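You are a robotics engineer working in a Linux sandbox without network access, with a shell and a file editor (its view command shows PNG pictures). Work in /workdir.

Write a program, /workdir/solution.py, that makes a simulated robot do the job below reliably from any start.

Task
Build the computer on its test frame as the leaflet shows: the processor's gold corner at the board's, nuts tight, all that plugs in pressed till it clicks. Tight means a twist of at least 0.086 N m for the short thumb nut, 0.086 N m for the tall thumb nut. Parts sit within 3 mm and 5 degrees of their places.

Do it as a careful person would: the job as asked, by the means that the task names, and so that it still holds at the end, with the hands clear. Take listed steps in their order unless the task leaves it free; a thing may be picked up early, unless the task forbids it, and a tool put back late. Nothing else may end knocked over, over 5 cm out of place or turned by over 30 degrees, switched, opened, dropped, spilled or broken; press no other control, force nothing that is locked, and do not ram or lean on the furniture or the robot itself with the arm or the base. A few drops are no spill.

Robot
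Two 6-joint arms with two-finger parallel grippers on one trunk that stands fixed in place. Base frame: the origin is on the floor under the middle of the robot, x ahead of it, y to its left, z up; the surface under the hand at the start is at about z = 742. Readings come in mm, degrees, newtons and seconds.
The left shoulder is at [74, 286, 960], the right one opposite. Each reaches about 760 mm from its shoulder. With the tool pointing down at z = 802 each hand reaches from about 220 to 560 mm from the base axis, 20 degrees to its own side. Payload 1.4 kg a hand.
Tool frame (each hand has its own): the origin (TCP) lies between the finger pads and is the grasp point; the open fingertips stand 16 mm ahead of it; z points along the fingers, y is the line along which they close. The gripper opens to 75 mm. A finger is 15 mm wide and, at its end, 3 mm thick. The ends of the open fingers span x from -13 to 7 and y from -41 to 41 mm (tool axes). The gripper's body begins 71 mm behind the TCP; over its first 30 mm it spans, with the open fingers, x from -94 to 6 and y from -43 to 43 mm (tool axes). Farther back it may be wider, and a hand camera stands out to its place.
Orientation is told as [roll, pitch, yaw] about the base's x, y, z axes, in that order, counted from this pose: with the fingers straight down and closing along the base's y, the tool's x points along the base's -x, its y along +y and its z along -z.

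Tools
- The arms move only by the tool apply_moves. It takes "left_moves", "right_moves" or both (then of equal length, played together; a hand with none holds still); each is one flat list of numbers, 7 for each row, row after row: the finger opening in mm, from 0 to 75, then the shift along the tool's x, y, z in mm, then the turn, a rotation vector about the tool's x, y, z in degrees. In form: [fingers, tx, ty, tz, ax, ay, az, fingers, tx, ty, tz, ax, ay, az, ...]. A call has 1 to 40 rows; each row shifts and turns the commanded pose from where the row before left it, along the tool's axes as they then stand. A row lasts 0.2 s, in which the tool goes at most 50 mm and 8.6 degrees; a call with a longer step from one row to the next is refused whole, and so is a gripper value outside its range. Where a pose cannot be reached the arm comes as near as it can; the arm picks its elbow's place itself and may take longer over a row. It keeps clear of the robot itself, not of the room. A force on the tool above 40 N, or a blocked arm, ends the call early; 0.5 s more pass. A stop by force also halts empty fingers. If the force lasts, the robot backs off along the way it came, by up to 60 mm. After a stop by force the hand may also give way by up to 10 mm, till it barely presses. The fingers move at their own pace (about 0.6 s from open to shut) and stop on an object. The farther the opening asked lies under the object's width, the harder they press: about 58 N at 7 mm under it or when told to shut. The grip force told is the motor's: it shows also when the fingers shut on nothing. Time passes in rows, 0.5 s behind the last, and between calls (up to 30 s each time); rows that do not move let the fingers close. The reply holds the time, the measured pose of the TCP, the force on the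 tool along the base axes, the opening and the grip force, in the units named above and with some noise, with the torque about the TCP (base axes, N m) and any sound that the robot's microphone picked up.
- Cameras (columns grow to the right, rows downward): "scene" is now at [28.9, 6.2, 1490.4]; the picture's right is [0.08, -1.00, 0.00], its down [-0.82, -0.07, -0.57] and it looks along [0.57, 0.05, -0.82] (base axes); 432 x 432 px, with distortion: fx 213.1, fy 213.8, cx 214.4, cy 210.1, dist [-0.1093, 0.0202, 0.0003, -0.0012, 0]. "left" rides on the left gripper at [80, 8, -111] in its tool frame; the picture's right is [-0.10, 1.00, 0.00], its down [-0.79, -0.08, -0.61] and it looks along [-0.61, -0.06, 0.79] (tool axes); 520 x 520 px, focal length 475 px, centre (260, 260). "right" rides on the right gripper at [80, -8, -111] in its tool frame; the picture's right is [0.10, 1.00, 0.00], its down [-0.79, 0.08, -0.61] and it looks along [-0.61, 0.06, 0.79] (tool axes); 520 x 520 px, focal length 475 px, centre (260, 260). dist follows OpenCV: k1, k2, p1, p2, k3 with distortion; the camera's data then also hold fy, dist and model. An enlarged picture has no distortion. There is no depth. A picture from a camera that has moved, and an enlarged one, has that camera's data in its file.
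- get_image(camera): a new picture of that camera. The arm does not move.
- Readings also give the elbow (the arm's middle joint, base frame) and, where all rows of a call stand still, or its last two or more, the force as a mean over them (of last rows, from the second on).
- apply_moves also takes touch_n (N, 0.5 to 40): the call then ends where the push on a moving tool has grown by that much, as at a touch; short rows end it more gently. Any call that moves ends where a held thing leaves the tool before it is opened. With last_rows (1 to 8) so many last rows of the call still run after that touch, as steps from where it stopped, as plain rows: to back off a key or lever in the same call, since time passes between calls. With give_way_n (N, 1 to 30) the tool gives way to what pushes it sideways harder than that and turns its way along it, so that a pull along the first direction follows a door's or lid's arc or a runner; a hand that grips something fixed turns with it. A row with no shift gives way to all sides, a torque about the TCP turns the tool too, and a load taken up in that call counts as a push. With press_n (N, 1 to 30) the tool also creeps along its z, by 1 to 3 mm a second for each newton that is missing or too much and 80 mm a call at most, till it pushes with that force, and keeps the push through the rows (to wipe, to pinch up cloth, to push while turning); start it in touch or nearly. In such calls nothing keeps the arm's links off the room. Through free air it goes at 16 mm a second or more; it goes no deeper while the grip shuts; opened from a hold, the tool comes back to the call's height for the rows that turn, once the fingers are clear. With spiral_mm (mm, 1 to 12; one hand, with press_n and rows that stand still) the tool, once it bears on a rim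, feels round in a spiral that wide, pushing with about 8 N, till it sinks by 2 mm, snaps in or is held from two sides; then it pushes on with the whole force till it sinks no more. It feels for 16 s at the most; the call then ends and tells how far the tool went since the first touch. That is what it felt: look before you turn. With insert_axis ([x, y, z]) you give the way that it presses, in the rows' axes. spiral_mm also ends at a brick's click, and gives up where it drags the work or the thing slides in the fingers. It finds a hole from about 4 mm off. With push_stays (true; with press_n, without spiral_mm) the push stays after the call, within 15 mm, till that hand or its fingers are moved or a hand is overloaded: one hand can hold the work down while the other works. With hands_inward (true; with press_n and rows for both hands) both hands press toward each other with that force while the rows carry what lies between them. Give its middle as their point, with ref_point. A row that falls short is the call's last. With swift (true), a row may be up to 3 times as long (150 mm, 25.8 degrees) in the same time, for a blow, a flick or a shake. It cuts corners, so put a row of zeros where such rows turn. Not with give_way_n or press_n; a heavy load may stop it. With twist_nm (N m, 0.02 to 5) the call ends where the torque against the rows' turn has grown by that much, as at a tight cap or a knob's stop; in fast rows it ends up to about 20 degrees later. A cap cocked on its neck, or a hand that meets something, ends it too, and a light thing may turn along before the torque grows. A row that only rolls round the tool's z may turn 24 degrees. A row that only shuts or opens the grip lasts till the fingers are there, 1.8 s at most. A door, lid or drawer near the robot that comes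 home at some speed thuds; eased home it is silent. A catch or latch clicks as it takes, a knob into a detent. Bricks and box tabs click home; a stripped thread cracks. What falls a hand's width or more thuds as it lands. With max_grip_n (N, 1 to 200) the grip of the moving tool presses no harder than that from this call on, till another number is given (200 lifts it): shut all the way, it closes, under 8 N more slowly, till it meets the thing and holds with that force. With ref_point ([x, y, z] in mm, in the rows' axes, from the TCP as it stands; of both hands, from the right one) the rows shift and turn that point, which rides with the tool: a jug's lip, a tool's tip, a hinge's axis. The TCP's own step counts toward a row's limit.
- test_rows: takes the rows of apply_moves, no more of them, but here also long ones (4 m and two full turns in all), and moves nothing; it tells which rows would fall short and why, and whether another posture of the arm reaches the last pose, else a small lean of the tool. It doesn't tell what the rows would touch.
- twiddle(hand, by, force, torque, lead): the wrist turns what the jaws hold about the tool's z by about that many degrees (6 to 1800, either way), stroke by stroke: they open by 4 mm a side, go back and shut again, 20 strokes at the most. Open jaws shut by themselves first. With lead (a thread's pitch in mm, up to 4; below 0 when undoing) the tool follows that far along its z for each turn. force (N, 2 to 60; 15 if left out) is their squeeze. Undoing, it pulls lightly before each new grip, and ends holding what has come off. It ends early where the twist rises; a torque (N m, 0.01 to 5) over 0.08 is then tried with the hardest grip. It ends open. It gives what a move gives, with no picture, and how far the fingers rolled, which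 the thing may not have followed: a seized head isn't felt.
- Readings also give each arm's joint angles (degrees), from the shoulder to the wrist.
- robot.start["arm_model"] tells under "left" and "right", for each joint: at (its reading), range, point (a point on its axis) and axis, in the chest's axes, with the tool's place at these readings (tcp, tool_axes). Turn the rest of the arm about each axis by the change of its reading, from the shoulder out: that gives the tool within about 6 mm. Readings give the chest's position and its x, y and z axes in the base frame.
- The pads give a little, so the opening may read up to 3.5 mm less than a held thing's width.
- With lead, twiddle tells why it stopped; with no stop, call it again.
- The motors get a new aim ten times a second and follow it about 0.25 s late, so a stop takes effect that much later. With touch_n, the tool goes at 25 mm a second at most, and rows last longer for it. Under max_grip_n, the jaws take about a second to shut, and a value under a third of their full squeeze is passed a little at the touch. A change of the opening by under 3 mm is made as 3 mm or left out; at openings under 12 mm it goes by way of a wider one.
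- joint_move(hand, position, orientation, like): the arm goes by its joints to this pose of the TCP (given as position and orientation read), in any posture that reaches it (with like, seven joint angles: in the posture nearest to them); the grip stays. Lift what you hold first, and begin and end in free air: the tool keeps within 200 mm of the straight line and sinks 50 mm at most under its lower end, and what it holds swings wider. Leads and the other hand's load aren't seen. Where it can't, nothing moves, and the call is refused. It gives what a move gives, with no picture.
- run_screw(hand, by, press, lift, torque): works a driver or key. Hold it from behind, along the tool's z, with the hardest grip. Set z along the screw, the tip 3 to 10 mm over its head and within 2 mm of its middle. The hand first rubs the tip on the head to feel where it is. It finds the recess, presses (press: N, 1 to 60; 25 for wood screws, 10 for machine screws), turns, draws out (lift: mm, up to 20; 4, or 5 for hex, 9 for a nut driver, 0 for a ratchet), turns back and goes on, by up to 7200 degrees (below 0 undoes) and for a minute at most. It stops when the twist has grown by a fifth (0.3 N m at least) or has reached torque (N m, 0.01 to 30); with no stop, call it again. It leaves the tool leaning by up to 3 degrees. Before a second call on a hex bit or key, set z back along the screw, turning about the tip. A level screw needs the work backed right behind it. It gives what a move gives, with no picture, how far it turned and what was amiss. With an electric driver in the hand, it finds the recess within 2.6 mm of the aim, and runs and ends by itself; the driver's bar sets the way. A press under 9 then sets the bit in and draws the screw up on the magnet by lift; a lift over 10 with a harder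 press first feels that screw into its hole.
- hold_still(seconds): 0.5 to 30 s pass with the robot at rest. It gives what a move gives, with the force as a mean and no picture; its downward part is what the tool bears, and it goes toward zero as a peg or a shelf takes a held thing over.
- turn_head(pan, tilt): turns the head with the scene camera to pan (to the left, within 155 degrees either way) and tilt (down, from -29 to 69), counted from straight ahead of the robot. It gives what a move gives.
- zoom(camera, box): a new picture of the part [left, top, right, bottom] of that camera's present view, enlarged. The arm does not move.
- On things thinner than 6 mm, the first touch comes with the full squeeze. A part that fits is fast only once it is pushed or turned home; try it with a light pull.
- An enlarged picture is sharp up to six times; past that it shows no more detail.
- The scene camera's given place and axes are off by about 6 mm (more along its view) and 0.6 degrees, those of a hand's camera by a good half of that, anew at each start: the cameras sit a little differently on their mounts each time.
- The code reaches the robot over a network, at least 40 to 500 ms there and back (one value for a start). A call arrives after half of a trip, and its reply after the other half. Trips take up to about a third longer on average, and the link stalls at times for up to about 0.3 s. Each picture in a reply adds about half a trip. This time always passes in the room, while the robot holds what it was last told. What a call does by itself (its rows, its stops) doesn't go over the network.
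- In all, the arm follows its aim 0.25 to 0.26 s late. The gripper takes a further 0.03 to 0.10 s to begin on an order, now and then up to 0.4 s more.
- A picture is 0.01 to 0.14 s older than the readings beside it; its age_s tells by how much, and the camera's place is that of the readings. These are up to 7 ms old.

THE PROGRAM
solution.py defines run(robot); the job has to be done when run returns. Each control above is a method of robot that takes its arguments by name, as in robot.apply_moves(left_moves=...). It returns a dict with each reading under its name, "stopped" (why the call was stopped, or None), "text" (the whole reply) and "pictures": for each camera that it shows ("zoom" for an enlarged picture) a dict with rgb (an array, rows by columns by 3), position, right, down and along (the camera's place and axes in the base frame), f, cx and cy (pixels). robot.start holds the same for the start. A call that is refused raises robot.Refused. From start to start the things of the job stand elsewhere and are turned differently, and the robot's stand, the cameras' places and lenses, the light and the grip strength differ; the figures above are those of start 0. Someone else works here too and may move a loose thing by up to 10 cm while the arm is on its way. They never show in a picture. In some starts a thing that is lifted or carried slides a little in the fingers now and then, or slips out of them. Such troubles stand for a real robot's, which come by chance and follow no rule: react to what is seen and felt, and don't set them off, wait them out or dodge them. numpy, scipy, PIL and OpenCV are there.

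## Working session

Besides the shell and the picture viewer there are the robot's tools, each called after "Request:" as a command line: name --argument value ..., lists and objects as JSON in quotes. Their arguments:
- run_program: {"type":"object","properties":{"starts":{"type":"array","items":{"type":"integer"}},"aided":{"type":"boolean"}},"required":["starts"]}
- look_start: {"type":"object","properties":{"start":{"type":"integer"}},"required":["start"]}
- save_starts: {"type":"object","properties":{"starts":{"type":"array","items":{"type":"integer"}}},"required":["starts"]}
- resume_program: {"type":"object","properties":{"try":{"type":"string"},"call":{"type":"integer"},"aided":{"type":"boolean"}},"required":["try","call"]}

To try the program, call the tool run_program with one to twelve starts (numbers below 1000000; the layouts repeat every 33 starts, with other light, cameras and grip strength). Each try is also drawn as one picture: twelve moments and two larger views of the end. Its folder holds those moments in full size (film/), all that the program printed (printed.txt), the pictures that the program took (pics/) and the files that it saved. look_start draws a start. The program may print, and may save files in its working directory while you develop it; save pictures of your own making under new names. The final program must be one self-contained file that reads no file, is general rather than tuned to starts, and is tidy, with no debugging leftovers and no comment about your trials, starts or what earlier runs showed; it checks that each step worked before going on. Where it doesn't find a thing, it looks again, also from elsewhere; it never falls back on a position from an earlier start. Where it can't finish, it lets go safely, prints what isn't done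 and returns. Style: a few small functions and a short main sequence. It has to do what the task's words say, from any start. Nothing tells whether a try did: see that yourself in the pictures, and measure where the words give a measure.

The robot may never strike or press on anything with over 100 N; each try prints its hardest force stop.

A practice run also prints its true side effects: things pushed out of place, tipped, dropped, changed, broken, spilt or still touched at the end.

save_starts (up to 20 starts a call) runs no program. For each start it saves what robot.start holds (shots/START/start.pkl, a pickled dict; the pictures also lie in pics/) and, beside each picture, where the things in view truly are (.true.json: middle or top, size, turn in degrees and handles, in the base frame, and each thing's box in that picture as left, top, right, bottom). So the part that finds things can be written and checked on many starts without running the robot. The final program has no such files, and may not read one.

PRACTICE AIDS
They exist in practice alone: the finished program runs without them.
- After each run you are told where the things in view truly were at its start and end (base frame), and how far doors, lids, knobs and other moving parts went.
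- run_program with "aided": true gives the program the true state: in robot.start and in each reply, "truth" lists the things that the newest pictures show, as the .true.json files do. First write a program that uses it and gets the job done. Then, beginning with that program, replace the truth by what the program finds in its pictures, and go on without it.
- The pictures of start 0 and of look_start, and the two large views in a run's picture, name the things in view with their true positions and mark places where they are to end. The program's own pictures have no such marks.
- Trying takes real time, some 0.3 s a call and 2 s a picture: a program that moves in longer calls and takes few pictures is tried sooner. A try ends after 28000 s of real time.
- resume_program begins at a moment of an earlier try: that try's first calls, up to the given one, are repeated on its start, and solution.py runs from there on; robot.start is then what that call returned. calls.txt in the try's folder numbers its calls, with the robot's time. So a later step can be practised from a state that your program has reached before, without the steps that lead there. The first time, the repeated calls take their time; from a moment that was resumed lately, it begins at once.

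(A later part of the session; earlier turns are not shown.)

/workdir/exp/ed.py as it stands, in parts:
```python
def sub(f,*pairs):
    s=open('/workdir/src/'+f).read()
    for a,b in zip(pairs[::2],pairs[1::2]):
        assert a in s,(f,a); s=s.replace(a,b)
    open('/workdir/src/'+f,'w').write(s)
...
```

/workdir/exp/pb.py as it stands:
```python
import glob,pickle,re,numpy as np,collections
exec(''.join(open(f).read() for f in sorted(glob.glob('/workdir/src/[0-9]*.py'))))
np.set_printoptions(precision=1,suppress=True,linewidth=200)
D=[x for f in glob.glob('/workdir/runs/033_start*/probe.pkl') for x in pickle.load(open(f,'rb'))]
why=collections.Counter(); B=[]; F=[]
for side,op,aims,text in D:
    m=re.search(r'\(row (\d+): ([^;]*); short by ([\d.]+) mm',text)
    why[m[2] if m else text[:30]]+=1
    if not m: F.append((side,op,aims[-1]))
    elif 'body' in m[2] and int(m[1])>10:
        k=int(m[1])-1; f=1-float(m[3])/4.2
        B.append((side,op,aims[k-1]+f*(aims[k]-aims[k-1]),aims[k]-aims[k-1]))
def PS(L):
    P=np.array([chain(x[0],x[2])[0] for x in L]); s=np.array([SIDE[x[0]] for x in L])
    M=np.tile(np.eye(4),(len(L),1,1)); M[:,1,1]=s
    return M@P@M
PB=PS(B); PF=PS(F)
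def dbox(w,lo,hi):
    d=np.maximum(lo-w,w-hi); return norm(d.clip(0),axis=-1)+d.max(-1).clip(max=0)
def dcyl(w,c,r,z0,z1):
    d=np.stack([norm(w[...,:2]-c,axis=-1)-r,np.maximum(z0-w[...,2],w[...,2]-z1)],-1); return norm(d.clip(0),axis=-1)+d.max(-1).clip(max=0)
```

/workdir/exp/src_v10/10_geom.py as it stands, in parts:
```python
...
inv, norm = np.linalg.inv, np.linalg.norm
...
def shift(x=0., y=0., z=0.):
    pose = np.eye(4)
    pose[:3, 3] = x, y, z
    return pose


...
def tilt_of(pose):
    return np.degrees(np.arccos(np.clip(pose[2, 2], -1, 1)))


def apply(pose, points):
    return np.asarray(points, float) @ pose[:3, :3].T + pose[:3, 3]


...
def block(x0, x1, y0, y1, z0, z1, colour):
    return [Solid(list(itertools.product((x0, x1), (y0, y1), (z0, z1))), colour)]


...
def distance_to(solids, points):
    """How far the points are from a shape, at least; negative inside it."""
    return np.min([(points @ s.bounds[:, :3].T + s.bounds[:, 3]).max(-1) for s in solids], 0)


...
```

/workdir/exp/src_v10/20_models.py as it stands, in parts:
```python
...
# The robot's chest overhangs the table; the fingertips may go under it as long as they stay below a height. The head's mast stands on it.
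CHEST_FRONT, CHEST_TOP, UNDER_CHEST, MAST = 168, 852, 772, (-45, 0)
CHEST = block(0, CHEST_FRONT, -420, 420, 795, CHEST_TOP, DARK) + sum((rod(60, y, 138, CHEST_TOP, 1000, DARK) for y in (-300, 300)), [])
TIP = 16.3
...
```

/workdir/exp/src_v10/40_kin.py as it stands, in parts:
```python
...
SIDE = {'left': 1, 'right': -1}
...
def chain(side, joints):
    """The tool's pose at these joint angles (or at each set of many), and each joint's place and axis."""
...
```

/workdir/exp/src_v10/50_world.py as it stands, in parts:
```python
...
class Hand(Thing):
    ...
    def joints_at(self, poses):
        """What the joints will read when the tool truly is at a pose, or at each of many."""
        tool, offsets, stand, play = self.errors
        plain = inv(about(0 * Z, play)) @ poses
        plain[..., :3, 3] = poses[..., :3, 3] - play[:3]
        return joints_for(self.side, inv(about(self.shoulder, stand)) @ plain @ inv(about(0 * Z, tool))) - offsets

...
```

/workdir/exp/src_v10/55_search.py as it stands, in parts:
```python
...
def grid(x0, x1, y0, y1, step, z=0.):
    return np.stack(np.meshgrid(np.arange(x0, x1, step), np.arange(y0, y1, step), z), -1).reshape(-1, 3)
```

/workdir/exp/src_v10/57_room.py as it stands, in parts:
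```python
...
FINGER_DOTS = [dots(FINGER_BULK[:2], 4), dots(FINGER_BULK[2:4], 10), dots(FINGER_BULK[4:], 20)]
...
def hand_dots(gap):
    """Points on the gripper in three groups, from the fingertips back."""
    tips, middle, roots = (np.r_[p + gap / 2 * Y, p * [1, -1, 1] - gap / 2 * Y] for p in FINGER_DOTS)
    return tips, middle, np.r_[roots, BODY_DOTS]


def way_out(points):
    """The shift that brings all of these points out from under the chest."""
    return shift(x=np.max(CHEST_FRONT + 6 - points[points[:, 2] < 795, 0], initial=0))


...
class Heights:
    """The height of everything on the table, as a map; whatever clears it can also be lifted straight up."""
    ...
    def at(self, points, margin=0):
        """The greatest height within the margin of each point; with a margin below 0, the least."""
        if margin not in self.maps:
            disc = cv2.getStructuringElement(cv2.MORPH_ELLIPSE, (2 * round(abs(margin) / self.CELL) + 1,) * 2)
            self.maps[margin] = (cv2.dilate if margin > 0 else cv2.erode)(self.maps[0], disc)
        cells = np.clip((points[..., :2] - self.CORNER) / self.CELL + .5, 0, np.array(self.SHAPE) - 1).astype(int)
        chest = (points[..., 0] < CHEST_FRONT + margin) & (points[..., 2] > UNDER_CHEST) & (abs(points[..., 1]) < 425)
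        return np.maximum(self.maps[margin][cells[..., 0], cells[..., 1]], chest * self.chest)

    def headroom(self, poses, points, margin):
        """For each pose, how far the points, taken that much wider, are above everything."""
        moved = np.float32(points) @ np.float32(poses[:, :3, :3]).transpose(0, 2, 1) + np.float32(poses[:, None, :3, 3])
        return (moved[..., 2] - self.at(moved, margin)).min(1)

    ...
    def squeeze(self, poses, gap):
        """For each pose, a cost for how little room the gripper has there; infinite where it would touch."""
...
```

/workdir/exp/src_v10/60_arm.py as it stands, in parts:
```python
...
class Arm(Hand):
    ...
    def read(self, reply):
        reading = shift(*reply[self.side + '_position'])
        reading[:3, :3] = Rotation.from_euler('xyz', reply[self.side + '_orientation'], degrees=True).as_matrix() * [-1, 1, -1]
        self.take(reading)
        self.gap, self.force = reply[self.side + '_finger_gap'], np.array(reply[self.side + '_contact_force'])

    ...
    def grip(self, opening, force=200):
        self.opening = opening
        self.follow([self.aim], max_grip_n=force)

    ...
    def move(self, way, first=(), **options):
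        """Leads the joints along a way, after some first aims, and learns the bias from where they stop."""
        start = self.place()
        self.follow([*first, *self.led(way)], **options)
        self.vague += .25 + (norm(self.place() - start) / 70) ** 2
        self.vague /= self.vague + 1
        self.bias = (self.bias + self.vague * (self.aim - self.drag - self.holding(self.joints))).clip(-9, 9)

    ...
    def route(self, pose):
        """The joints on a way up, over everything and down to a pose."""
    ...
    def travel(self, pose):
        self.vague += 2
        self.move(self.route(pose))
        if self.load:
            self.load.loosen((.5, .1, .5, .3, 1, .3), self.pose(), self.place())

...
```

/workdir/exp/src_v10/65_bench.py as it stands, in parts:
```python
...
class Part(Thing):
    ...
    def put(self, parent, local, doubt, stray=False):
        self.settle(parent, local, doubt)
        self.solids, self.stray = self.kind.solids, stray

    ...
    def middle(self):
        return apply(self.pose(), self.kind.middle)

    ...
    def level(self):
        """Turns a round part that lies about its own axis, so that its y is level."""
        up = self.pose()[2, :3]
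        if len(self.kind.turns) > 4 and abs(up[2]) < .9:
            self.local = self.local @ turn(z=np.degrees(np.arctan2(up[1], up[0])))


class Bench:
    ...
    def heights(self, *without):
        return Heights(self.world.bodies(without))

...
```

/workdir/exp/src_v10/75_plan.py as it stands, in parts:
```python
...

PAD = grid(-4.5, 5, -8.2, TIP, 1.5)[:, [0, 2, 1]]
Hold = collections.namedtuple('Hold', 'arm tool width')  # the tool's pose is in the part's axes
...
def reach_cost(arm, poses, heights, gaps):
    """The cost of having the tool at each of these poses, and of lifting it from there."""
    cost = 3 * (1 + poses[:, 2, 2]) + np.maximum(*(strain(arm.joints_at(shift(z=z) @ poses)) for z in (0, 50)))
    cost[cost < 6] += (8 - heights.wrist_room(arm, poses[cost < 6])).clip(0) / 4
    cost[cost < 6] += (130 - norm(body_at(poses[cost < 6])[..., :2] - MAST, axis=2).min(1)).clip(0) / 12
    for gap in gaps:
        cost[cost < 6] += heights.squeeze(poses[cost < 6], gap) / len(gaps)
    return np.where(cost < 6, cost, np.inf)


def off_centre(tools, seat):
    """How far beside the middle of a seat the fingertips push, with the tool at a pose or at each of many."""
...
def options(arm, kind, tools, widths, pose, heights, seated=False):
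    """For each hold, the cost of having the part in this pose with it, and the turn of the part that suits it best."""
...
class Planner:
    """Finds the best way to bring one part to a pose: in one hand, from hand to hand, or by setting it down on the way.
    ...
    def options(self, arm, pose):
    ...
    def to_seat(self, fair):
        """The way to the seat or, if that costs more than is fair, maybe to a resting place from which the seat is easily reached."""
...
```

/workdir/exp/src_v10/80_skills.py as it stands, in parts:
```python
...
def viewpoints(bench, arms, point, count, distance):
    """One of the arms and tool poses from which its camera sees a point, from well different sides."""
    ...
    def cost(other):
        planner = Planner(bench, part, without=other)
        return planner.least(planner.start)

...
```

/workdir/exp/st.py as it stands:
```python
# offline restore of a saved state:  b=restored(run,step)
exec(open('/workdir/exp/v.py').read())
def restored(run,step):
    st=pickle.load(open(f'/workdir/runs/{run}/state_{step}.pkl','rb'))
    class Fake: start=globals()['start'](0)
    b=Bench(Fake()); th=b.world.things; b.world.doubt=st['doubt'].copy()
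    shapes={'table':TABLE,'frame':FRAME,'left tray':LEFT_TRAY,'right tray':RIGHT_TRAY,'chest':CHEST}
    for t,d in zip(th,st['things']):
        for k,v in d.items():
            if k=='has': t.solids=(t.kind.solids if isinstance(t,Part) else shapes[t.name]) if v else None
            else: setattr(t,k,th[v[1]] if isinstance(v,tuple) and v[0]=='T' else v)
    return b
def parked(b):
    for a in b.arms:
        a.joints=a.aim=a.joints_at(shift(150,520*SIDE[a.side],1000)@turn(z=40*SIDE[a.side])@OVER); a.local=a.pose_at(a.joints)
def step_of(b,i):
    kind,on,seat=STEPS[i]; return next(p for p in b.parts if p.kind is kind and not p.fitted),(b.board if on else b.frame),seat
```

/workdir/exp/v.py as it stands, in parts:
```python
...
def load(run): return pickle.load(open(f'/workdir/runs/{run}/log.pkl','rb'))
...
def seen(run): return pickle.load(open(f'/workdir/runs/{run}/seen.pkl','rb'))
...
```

```bash
cd /workdir; cat > /tmp/a.py <<'E'
exec(open('/workdir/exp/pb.py').read())
lo,hi=np.array([-100,-420,795]),np.array([168,420,852])
out=[]
for f in sorted(glob.glob('/workdir/runs/0[23]*/seen.pkl')):
    try: S=pickle.load(open(f,'rb'))['seen']
    except Exception as e: continue
    last=None
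    for s in S:
        if s['call']==last or 'hands' not in s: continue
        last=s['call']
        for pose,gap in s['hands']:
            if gap<40 and pose[0,3]<330 and pose[2,3]<900:
                d=[dbox(apply(pose,np.concatenate(hand_dots(g)[:2]+(hand_dots(g)[2][:len(FINGER_DOTS[2])*2],))),lo,hi).min() for g in (gap,75)]
                if d[1]<0: out.append((f[14:26],last,round(gap),*np.round(d)))
print(len(out)); print(sorted(out,key=lambda o:o[-1])[:14])
# by region
pts=np.concatenate(hand_dots(75))
wB=pts@PB[:,:3,:3].transpose(0,2,1)+PB[:,None,:3,3]
dB=dbox(wB,lo,hi); rB=dcyl(wB,(60,300),69,852,1000)
k=dB.argmin(1); p=pts[k]; w=wB[np.arange(len(k)),k]; d=dB.min(1); ok=(rB.min(1)>15)&(norm(wB[...,:2]-MAST,axis=2).min(1)>130)
grp={'tip':p[:,2]>0,'finger':(p[:,2]<=0)&(p[:,2]>-47)&(p[:,0]>-70),'root/palm back':(p[:,2]<=-47)&(p[:,0]<-60)&(p[:,2]>-101),'palm front':(p[:,2]<=-47)&(p[:,0]>-10)&(p[:,0]<20)&(p[:,2]>-101),'camera':p[:,0]>40,'wrist':(p[:,2]<-101)&(p[:,0]<30)}
reg={'top':(w[:,0]<160)&(abs(w[:,1])<415)&(w[:,2]>835),'edge':(w[:,0]>=160)&(w[:,2]>845)&(abs(w[:,1])<415),'front':(w[:,2]<845)&(w[:,2]>800)&(abs(w[:,1])<415)&(w[:,0]>150),'low':(w[:,2]<800)&(abs(w[:,1])<415),'end':abs(w[:,1])>420}
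for g,a in grp.items():
    print(g,*['| %s n%d %s'%(r,(a&b&ok).sum(),np.percentile(d[a&b&ok],[10,50,90,100]).round() if (a&b&ok).any() else '') for r,b in reg.items()])
ok=(d>12)&(norm(wB[...,:2]-MAST,axis=2).min(1)>130); k=rB.argmin(1)
print(np.c_[rB.min(1),pts[k],wB[np.arange(len(k)),k]][ok].round()[:30])
ok=(d>12)&(rB.min(1)>15); m=norm(wB[...,:2]-MAST,axis=2);k=m.argmin(1); print(np.c_[m.min(1),pts[k],wB[np.arange(len(k)),k]][ok].round()[:20])
E
python /tmp/a.py
```

```text
9
[('025_start18/', 98, 27, np.float64(15.0), np.float64(-9.0)), ('027_start18/', 99, 27, np.float64(14.0), np.float64(-9.0)), ('027_start18/', 213, 21, np.float64(13.0), np.float64(-8.0)), ('027_start2/s', 236, 22, np.float64(18.0), np.float64(-6.0)), ('025_start2/s', 409, 23, np.float64(16.0), np.float64(-4.0)), ('025_start2/s', 408, 23, np.float64(16.0), np.float64(-3.0)), ('027_start18/', 211, 21, np.float64(20.0), np.float64(-2.0)), ('027_start2/s', 233, 22, np.float64(23.0), np.float64(-2.0)), ('032_start35/', 316, 27, np.float64(21.0), np.float64(-2.0))]
tip | top n71 [6. 7. 8. 9.] | edge n156 [-2.  2.  7. 87.] | front n103 [-5. -4. -2.  1.] | low n10 [-4. -2. -0.  1.] | end n20 [ 2.  9. 15. 15.]
finger | top n0  | edge n173 [-2.  1.  5. 17.] | front n30 [-4. -2.  3.  5.] | low n5 [-3. -2. -2. -2.] | end n18 [ 3.  9. 15. 16.]
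root/palm back | top n21 [-10.  -6.  10.  10.] | edge n66 [-3.  2.  8. 11.] | front n53 [-12.  -9.  -3.   3.] | low n3 [-3. -3. -2. -2.] | end n5 [ 5.  8. 13. 16.]
palm front | top n11 [-10.  -9.  -6.  -5.] | edge n47 [-5. -1.  2.  5.] | front n68 [-9. -6. -2.  1.] | low n0  | end n6 [ 8. 10. 14. 14.]
camera | top n65 [-10.  -6.  -2.   6.] | edge n40 [-4. -1.  3. 12.] | front n57 [-13.  -6.   1.   3.] | low n0  | end n2 [4. 6. 8. 9.]
wrist | top n0  | edge n1 [-4. -4. -4. -4.] | front n1 [2. 2. 2. 2.] | low n0  | end n0 
[[  -3.    9.  -66.  -70.  126.  304.  983.]
 [  -2.   11.   50. -100.  120.  329.  964.]
 [  -9.   96.   22. -128.  102.  256.  963.]
 [  -6.   96.  -22. -128.  123.  296.  985.]
 [ -32.   11.  -50. -100.   84.  328.  944.]
 [   3.  -53.  -50. -100.  126.  329.  989.]
 [  -1.   96.   22. -128.   93.  241.  907.]
 [ -13.   96.   22. -105.   93.  255.  972.]
 [ -11.   96.  -22. -128.  116.  314.  980.]
 [  41.    9.   66.  -70.  145.  370.  920.]
 [   3.  -31.  -60.  -48.  112.  251.  940.]
 [ -10.   96.   22. -105.  119.  292.  972.]
 [  -1.  -57.   60.  -48.  127.  312.  971.]
 [  60.    9.   66.  -70.  127.  410.  898.]
 [ -10.   96.  -11. -120.  117.  311.  990.]
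 [   6.   96.  -22.  -97.   93.  258. 1006.]
 [  -6.   96.  -22. -128.  113.  266.  990.]
 [   3.  -29.   50.  -96.  132.  302.  992.]
 [  -5.    9.   66.  -70.  119.  325.  957.]
 [   3.   96.   22. -128.   88.  233.  898.]
 [  -3.   96.   22. -128.  102.  249.  940.]
 [   0.   96.   22. -128.  108.  250.  994.]
 [  -5.  -50.  -32. -162.   94.  248.  995.]
 [  -2.   -3.  -63.  -70.  127.  305.  981.]
 [  -6.   96.   22.  -97.  123.  293.  929.]
 [   0.   96.  -22.  -97.  113.  255.  947.]
 [  -7.    7.  -60.  -48.  122.  307.  985.]
 [  -1.    8.   64.  -59.  110.  345.  972.]
 [ -11.    9.   66.  -70.  118.  305.  956.]
 [  -3.   96.   22. -128.  125.  289.  939.]]
[[ 384.   96.   22. -128.  216.  282.  906.]
 [ 423.   96.   22. -128.  196.  347.  963.]
 [ 474.    9.   66.  -70.  173.  421.  878.]
 [ 395.   96.  -22.  -97.  149.  344.  932.]
 [ 414.   96.   22. -128.  184.  345.  992.]
 [ 454.  -44.   35. -200.  249.  345.  927.]
 [ 401.   96.  -22.  -97.  145.  353.  903.]
 [ 442.  -44.   35. -200.   33.  435.  978.]
 [ 463.    9.   66.  -70.  161.  415.  929.]
 [ 469.  -97.   64.  -59.  102.  445.  830.]
 [ 450.    9.   66.  -70.  136.  412.  942.]
 [ 394.   96.   22. -128.  195.  312.  871.]
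 [ 475.  -99.   66.  -70.  106.  450.  843.]
 [ 461.  -99.   66.  -70.   78.  444.  829.]
 [ 439.  -99.  -66.  -70.  181.  376.  929.]
 [ 159.  -79.    0. -200.   59.  121. 1014.]
 [ 478.    9.   66.  -70.  199.  410.  890.]
 [ 316.   96.  -22. -128.   89.  287. 1050.]
 [ 267.   96.  -22. -128.   54.  248. 1058.]
 [ 449.   -7.   40.   16.  236.  351.  758.]]
```

```bash
cd /workdir; cat > /tmp/a.py <<'E'
exec(open('/workdir/exp/pb.py').read())
lo,hi=np.array([-100,-436,795]),np.array([167,436,860])
pts=np.concatenate(hand_dots(75))
wB=pts@PB[:,:3,:3].transpose(0,2,1)+PB[:,None,:3,3]
d=dbox(wB,lo,hi).min(1); r=dcyl(wB,(60,300),69,852,1000).min(1); m=norm(wB[...,:2]-MAST,axis=2).min(1)
for k in np.flatnonzero((d>5)&(r>5)): 
    pose,places,axes=chain(B[k][0],B[k][2]); s=SIDE[B[k][0]]
    def seg(a,b,w): t=(((w-a)@(b-a))/((b-a)@(b-a))).clip(0,1); return norm(w-a-t[:,None]*(b-a),axis=1)
    w=apply(pose,pts); u=seg(places[1],places[2],w); f=seg(places[2],places[3],w)
    print(round(d[k]),round(r[k]),round(m[k]),PB[k,:3,3].round(),B[k][2].round(),'upper',round(u.min()),pts[u.argmin()].round(),'fore',round(f.min()),'motor',round(dbox(places[4]+75*s*axes[4],lo,hi)))
exec(open('/workdir/exp/st.py').read())
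b=restored('032_start35',2); part,parent,seat=step_of(b,2); print(part.middle())
arm,poses=viewpoints(b,b.arms,part.middle(),2,190)
for p in poses:
    q=arm.joints_at(p); print(p[:3,3],q)
    for j in arm.route(p)[-4:]:
        pose,places,axes=chain('left',j); w=apply(pose,pts); print('  ',pose[:3,3],dbox(w,lo,hi).min().round(),dcyl(w,(60,300),69,852,1000).min().round(),seg(places[1],places[2],w).min().round())
E
python /tmp/a.py
```

```text
6 102 470 [178. 503. 788.] [-59.  10. 141.  31.  76. -99.] upper 172 [ -75.  -50. -100.] fore 42 motor 170
42 6 282 [186. 327. 930.] [ 12. -19. 135.  70. 114.  20.] upper 29 [ 96. -22. -97.] fore 34 motor 255
45 7 338 [218. 300. 923.] [-36. -34. 146.  65.  72.  84.] upper 58 [-57. -60. -48.] fore 38 motor 219
7 5 344 [157. 350. 885.] [-35.  -1. 136.  66.  87.   8.] upper 30 [ 96.  22. -97.] fore 42 motor 185
5 103 469 [267. 432. 820.] [-60.  13. 141.  30.  63.  81.] upper 174 [ -44.   35. -200.] fore 33 motor 163
38 11 276 [191. 254. 918.] [ 26. -20. 135.  64.  95.  -3.] upper 36 [ 96.  11. -97.] fore 42 motor 256
6 97 454 [233. 472. 763.] [-23.  21. 146.  18. 136. 110.] upper 169 [ -96.   50. -100.] fore 28 motor 173
9 9 302 [175. 247. 901.] [-10.   3. 135.  68.  65.   1.] upper 32 [ 96. -22. -97.] fore 33 motor 206
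46 13 220 [151. 228. 923.] [ 43. -29. 139.  67.  89. -16.] upper 25 [ 96.  22. -97.] fore 41 motor 243
52 6 323 [206. 289. 927.] [-10. -22. 135.  64.  75.  -8.] upper 39 [ 96.  11. -97.] fore 39 motor 274
38 13 232 [143. 225. 914.] [ 34. -24. 139.  67.  89.  20.] upper 34 [ 96. -22. -97.] fore 41 motor 233
93 7 326 [220. 332. 956.] [-13. -38. 136.  59.  87.  -8.] upper 41 [ 96.  22. -97.] fore 41 motor 310
86 11 308 [212. 280. 955.] [ -1. -36. 135.  62.  81.  -4.] upper 41 [ 96.  11. -97.] fore 44 motor 307
5 89 475 [225. 479. 780.] [-60.  12. 145.  22.  86. 101.] upper 165 [ -44.  -35. -200.] fore 41 motor 157
9 33 159 [208. 192. 876.] [ 75. -12. 151.  47. 118. -77.] upper 94 [-42.  50. -96.] fore 32 motor 133
25 7 289 [180. 261. 901.] [ 15. -12. 136.  64.  89.   6.] upper 33 [ 96.  22. -97.] fore 42 motor 242
13 8 355 [212. 328. 909.] [-58.   2. 140.  63.  48.   6.] upper 37 [  96.   22. -128.] fore 26 motor 144
54 18 316 [191. 325. 931.] [-13. -26. 135.  66.  87.  -2.] upper 35 [ 96.  11. -97.] fore 41 motor 277
79 21 267 [171. 294. 957.] [  3. -41. 135.  72.  93.  14.] upper 25 [ 96.  22. -97.] fore 41 motor 297
6 111 449 [269. 380. 757.] [-51.  42. 126.  42.  64.  77.] upper 203 [  9.  66. -70.] fore 34 motor 160
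42 19 286 [186. 274. 930.] [-17. -24. 138.  68.  70.   9.] upper 33 [ 96. -22. -97.] fore 37 motor 250
[196.25 325.19 758.54]
[208.42 332.22 819.46] [-16.77  17.67 132.34  52.97  86.53  13.01]
   [201.96 322.   893.6 ] 22.0 30.0 62.0
   [201.79 321.93 875.75] 6.0 22.0 62.0
   [201.61 321.84 850.75] 3.0 21.0 64.0
   [201.43 321.76 825.76] 3.0 21.0 69.0
[214.99 293.44 808.13] [ 12.65  20.25 131.45  60.61 112.14  88.03]
   [210.09 289.4  875.01] 21.0 39.0 102.0
   [209.98 289.33 864.55] 11.0 39.0 104.0
   [209.81 289.14 839.56] 0.0 39.0 111.0
   [209.64 288.95 814.56] 0.0 46.0 121.0
```

```bash
cd /workdir; cat exp/ed.py; cat exp/fk.sh; sed -n 110,226p src/50_world.py; cat exp/t_noway.py | head -40
```

```text
def sub(f,*pairs):
    s=open('/workdir/src/'+f).read()
    for a,b in zip(pairs[::2],pairs[1::2]):
        assert a in s,(f,a); s=s.replace(a,b)
    open('/workdir/src/'+f,'w').write(s)
def between(f,a,b,new):
    s=open('/workdir/src/'+f).read(); i=s.index(a); j=s.index(b,i+1) if b else len(s)
    open('/workdir/src/'+f,'w').write(s[:i]+new+s[j:])
# fk.sh starts... : dry runs on two cores
export OMP_NUM_THREADS=1 OPENBLAS_NUM_THREADS=1; cd /workdir
printf '%s\n' "$@" | xargs -P2 -I{} sh -c 'timeout 1500 python exp/t_fake.py {} > /tmp/fk{}.txt 2>&1'
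for s in "$@"; do tail -n 4 /tmp/fk$s.txt | cut -c1-${W:-1100} | grep .; done

    def joints_at(self, poses):
        """What the joints will read when the tool truly is at a pose, or at each of many."""
        tool, offsets, stand, play = self.errors
        plain = inv(about(0 * Z, play)) @ poses
        plain[..., :3, 3] = poses[..., :3, 3] - play[:3]
        return joints_for(self.side, inv(about(self.shoulder, stand)) @ plain @ inv(about(0 * Z, tool))) - offsets

    def levers(self, pivot):
        matrix = np.zeros((6, len(self.world.doubt)))
        matrix[:, self.states] = lever(self.place(), pivot) @ np.hstack(
            [both(self.local), jacobian(self.side, self.joints), lever(self.shoulder, self.place()), np.eye(6)])
        return matrix

    def unsettle(self):
        play = slice(self.states.stop - 6, self.states.stop)
        self.world.doubt[play, play] += np.diag(self.PLAY * 2) ** 2

    def forget(self):
        """Forgets what has been learnt of the errors."""
        self.world.doubt[self.states] = self.world.doubt[:, self.states] = self.errors[:] = 0
        self.world.doubt[self.states, self.states] = np.diag(self.DOUBT ** 2)
        self.local = self.pose_at(self.joints)

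    def correct(self, change):
        self.errors = self.errors + change[self.states].reshape(4, 6)
        self.local = self.pose_at(self.joints)

    def bodies(self):
        return gripper(self.local, self.gap)

    def seen_bodies(self):
        return self.bodies()[:2]


class World:
    FLOOR = np.diag([.15, .15, .15, .05, .05, .05]) ** 2

    def __init__(self):
        self.things, self.doubt = [], np.zeros((0, 0))

    def admit(self, thing, doubt):
        known = len(self.doubt)
        self.doubt = np.pad(self.doubt, (0, len(doubt)))
        self.doubt[known:, known:] = np.diag(np.square(doubt))
        self.things.append(thing)
        return slice(known, len(self.doubt))

    def bodies(self, without=()):
        return [body for thing in self.things if thing not in without for body in thing.bodies()]

    def spread(self, thing, other, pivot):
        """The levers and the covariance of one thing's motion against another's."""
        levers = thing.levers(pivot) - other.levers(pivot)
        return levers, levers @ self.doubt @ levers.T + self.FLOOR

    def learn(self, levers, spread, motion, information):
        gain = self.doubt @ levers.T @ inv(spread)
        self.doubt = self.doubt - gain @ (spread - inv(information)) @ gain.T
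        self.doubt = (self.doubt + self.doubt.T) / 2
        for thing in self.things:
            thing.correct(gain @ motion)

    def impose(self, thing, other, pose, doubt, axes):
        """Learns that a thing is at a pose, as seen from another, within a doubt along and about the axes of a third pose."""
        pivot, step = axes[:3, 3], pose @ inv(thing.pose())
        levers, spread = self.spread(thing, other, pivot)
        weight = both(axes) / np.square(doubt) @ both(axes).T
        information = weight + inv(spread)
        self.learn(levers, spread, np.linalg.solve(information, weight @ np.r_[apply(step, pivot) - pivot, turn_of(step)]), information)

    def remember(self):
        """Gives a function that undoes all that is learnt from now on."""
        doubt, states = self.doubt.copy(), [dict(vars(thing)) for thing in self.things]

        def undo():
            self.doubt = doubt.copy()
            for thing, state in zip(self.things, states):
                vars(thing).update(state)
        return undo

    def match(self, view, thing, group, least):
        """Fits a group of things that move with one thing to a view, and learns from it if the edges are there. Gives their support."""
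        view.pose, bodies = view.camera.pose(), [body for other in group for body in other.seen_bodies()]
        corners = np.concatenate([apply(pose, solid.box) for solids, pose in bodies for solid in solids])
        depth = np.r_[.5 * (corners.mean(0) - view.pose[:3, 3]) / norm(np.ptp(corners, axis=0)), 0, 0, 0]
        levers, spread = self.spread(thing, view.camera, thing.place())
        spread += np.outer(depth, depth)
        motion, information, support = locate(view, bodies, self.bodies(group), thing.place(), spread)
        if len(support) >= 12 and support.mean() > least:
            self.learn(levers, spread, motion, information)
        return support

    def observe(self, thing, *views, whole=None, least=.24):
        """Learns from some views where a thing is, with all that rides on it or on the whole.

        If its edges are few or a hand holds it, it may have moved: then it is also sought with more doubt, and the best result stands.
        Gives for each view whether it shows the thing, or None if too little of it is in sight."""
        group, start = [other for other in self.things if other.rides_on(whole or thing)], self.remember()
        first = [self.match(view, thing, group, least) for view in views]
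        counts = np.array([len(support) for support in first])
        merits = np.array([support.sum() for support in first]) / counts.clip(1)
        held, keep, strict = isinstance(thing.parent, Hand), self.remember(), least + .1
        bar = merits * (1.05 if held else 1.35)
        for order in itertools.permutations(range(len(views))) if held or (merits[counts >= 12] < .42).any() else ():
            start()
            for shaken in [thing] + [view.camera.parent for view in views if view.camera.parent and not view.placed]:
                shaken.unsettle()
            supports = {k: self.match(views[k], thing, group, strict) for k in order}
            better = np.array([supports[k].sum() / max(len(supports[k]), count, 1) for k, count in enumerate(counts)])
            if (better - bar)[counts >= 12].sum() > 0 and better.max() > strict:
                merits, bar, least, keep = better, better, strict, self.remember()
        keep()
        self.merits = merits
        for view, merit in zip(views, merits):
            view.pose, view.placed = view.camera.pose(), view.placed or merit > least
        return [None if count < 12 else bool(merit > least) for merit, count in zip(merits, counts)]
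# planning at the moment of a recorded failure
exec(open('/workdir/exp/off.py').read())
def at(run,step,call):
    b=bench_at(run,str(step)); S=pickle.load(open(f'runs/{run}/seen.pkl','rb'))['seen']; kind,onb,seat=STEPS[step]
    part=next(p for p in b.parts if p.kind is kind and not p.fitted); e=[e for e in S if e['name']==kind.name and e['call']<=call][-1]
    part.put(None,e['pose'],(1,)*6); part.level(); return b,part,(b.board if onb else b.frame).pose()@seat
def report(b,part,goal):
    t=time.time(); P=Planner(b,part,goal); w=P.to_seat(10)
    print(part.name,part.middle().round(),'start',[(np.isfinite(P.options(a,P.start)[0]).sum(),P.options(a,P.start)[0].min().round(1)) for a in b.arms],'seat',[P.options(a,goal)[0].min().round(1) for a in b.arms],'way %.1f'%w.cost,[(h.arm.side,h.width,round(180-tilt_of(part.pose()@h.tool))) for h in w.holds or []],None if w.goal is None else w.goal[:3,3].round(),'%.0fs'%(time.time()-t)); return P
if __name__=='__main__':
    for c in (('025_start18',2,202),('025_start2',2,267),('025_start2',13,986),('025_start14',13,1098)): report(*at(*c))
```

```bash
cd /workdir; cat > /tmp/e.py <<'E'
exec(open('/workdir/exp/ed.py').read())
sub('20_models.py','168, 852, 772, (-45, 0)','168, 860, 772, (-45, 0)','block(0, CHEST_FRONT, -420, 420, 795','block(0, CHEST_FRONT, -436, 436, 795')
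sub('57_room.py','(abs(points[..., 1]) < 425)','(abs(points[..., 1]) < 440)','CHEST_FRONT + 6 -','CHEST_FRONT + 9 -')
sub('60_arm.py','''        self.vague += 2
        self.move(self.route(pose))''','''        if not self.load and self.gap > self.opening + 9:
            self.grip(self.opening)
        self.vague += 2
        self.move(self.route(pose))''')
sub('75_plan.py','''    """The cost of having the tool at each of these poses, and of lifting it from there."""
''','''    """The cost of having the tool at each of these poses, and of lifting it from there. The robot refuses an aim too near its chest."""
''','''        cost[cost < 6] += heights.squeeze(poses[cost < 6], gap) / len(gaps)
''','''        cost[cost < 6] += heights.squeeze(poses[cost < 6], gap) / len(gaps)
    near = (cost < 6) & (poses[:, 0, 3] < CHEST_FRONT + 160)
    aims, points = chain(arm.side, arm.joints_at(poses[near]) + arm.bias)[0], np.concatenate(hand_dots(max(gaps)))
    cost[near] += sum(price * (OWN_BODY.headroom(aims, points, margin) < 0) for margin, price in ((-2, 6), (5, 1.5)))
''','''PAD = grid(''','''OWN_BODY = Heights([(CHEST, np.eye(4))])
PAD = grid(''')
E
python /tmp/e.py; cat > /tmp/a.py <<'E'
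exec(open('/workdir/exp/st.py').read())
import time
b=restored('032_start35',2); part,parent,seat=step_of(b,2); print(part.middle()); parked(b)
print([a.bias for a in b.arms])
arm,poses=viewpoints(b,b.arms,part.middle(),2,190)
pts=np.concatenate(hand_dots(75))
for p in poses:
    q=arm.joints_at(p); print(p[:3,3],q)
    for j in arm.route(p)[-4:]:
        pose=chain('left',j+arm.bias)[0]; print('  ',pose[:3,3],distance_to(CHEST,apply(pose,pts)).min().round())
S=pickle.load(open('runs/032_start35/seen.pkl','rb'))['seen']
for call in (276,340):
    e=[e for e in S if e['name']==part.name and e['call']<=call][-1]
    part.put(None,e['pose'],(1,)*6); part.level(); t=time.time()
    P=Planner(b,part,parent.pose()@seat); w=P.to_seat(10)
    print(part.middle().round(),tilt_of(part.pose()),[(np.isfinite(P.options(a,P.start)[0]).sum(),P.options(a,P.start)[0].min().round(1)) for a in b.arms],w.cost,[(h.arm.side,h.width,round(180-tilt_of(part.pose()@h.tool))) for h in w.holds or []],time.time()-t)
    for h in (w.holds or [])[:1]:
        for z in (0,25,50,75,100):
            pose=chain('left',h.arm.joints_at(shift(z=z)@part.pose()@h.tool)+h.arm.bias)[0]; print('  ',pose[:3,3],distance_to(CHEST,apply(pose,np.concatenate(hand_dots(h.width+11)))).min().round(),distance_to(CHEST,apply(pose,pts)).min().round())
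E
python /tmp/a.py; python exp/show.py 032_start35 3 460 273 276 314 316 337 340
```

```text
[196.25 325.19 758.54]
[array([-0.81, -0.48, -0.05,  0.48, -0.15, -0.56]), array([ 0.16, -0.32,  0.47, -0.39, -0.17,  0.55])]
[209.83 321.55 819.46] [  2.85  17.67 132.22  53.07  94.75 -11.02]
   [207.95 323.95 834.42] 19.0
   [202.48 317.09 828.65] 12.0
   [202.48 317.09 828.65] 12.0
   [202.45 317.09 828.67] 12.0
[224.1  241.79 846.52] [ 22.96  19.2  121.64  74.42 106.8   97.33]
   [219.56 241.7  886.15] 32.0
   [219.56 241.7  886.15] 32.0
   [219.53 241.65 881.08] 27.0
   [219.56 241.34 856.08] 9.0
[193. 324. 755.] 89.90198391167512 [(np.int64(86), np.float64(6.0)), (np.int64(0), np.float64(inf))] 12.675792558773825 [('left', np.int64(10), 30), ('right', np.int64(16), 107)] 14.764961957931519
   [194.11 312.48 777.87] 12.0 -9.0
   [194.05 312.66 802.88] 5.0 -16.0
   [194.   312.83 827.89] 5.0 -17.0
   [193.94 313.01 852.9 ] 5.0 -0.0
   [193.88 313.19 877.91] 10.0 23.0
[191. 322. 755.] 90.44643177274355 [(np.int64(90), np.float64(6.4)), (np.int64(0), np.float64(inf))] 13.819638948183849 [('left', np.int64(16), 30)] 12.872505187988281
   [192.02 324.31 779.75] 8.0 -11.0
   [191.96 324.46 804.76] 1.0 -18.0
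   [191.9  324.61 829.77] 1.0 -19.0
   [191.85 324.76 854.78] 1.0 2.0
   [191.79 324.91 879.79] 13.0 23.0
```

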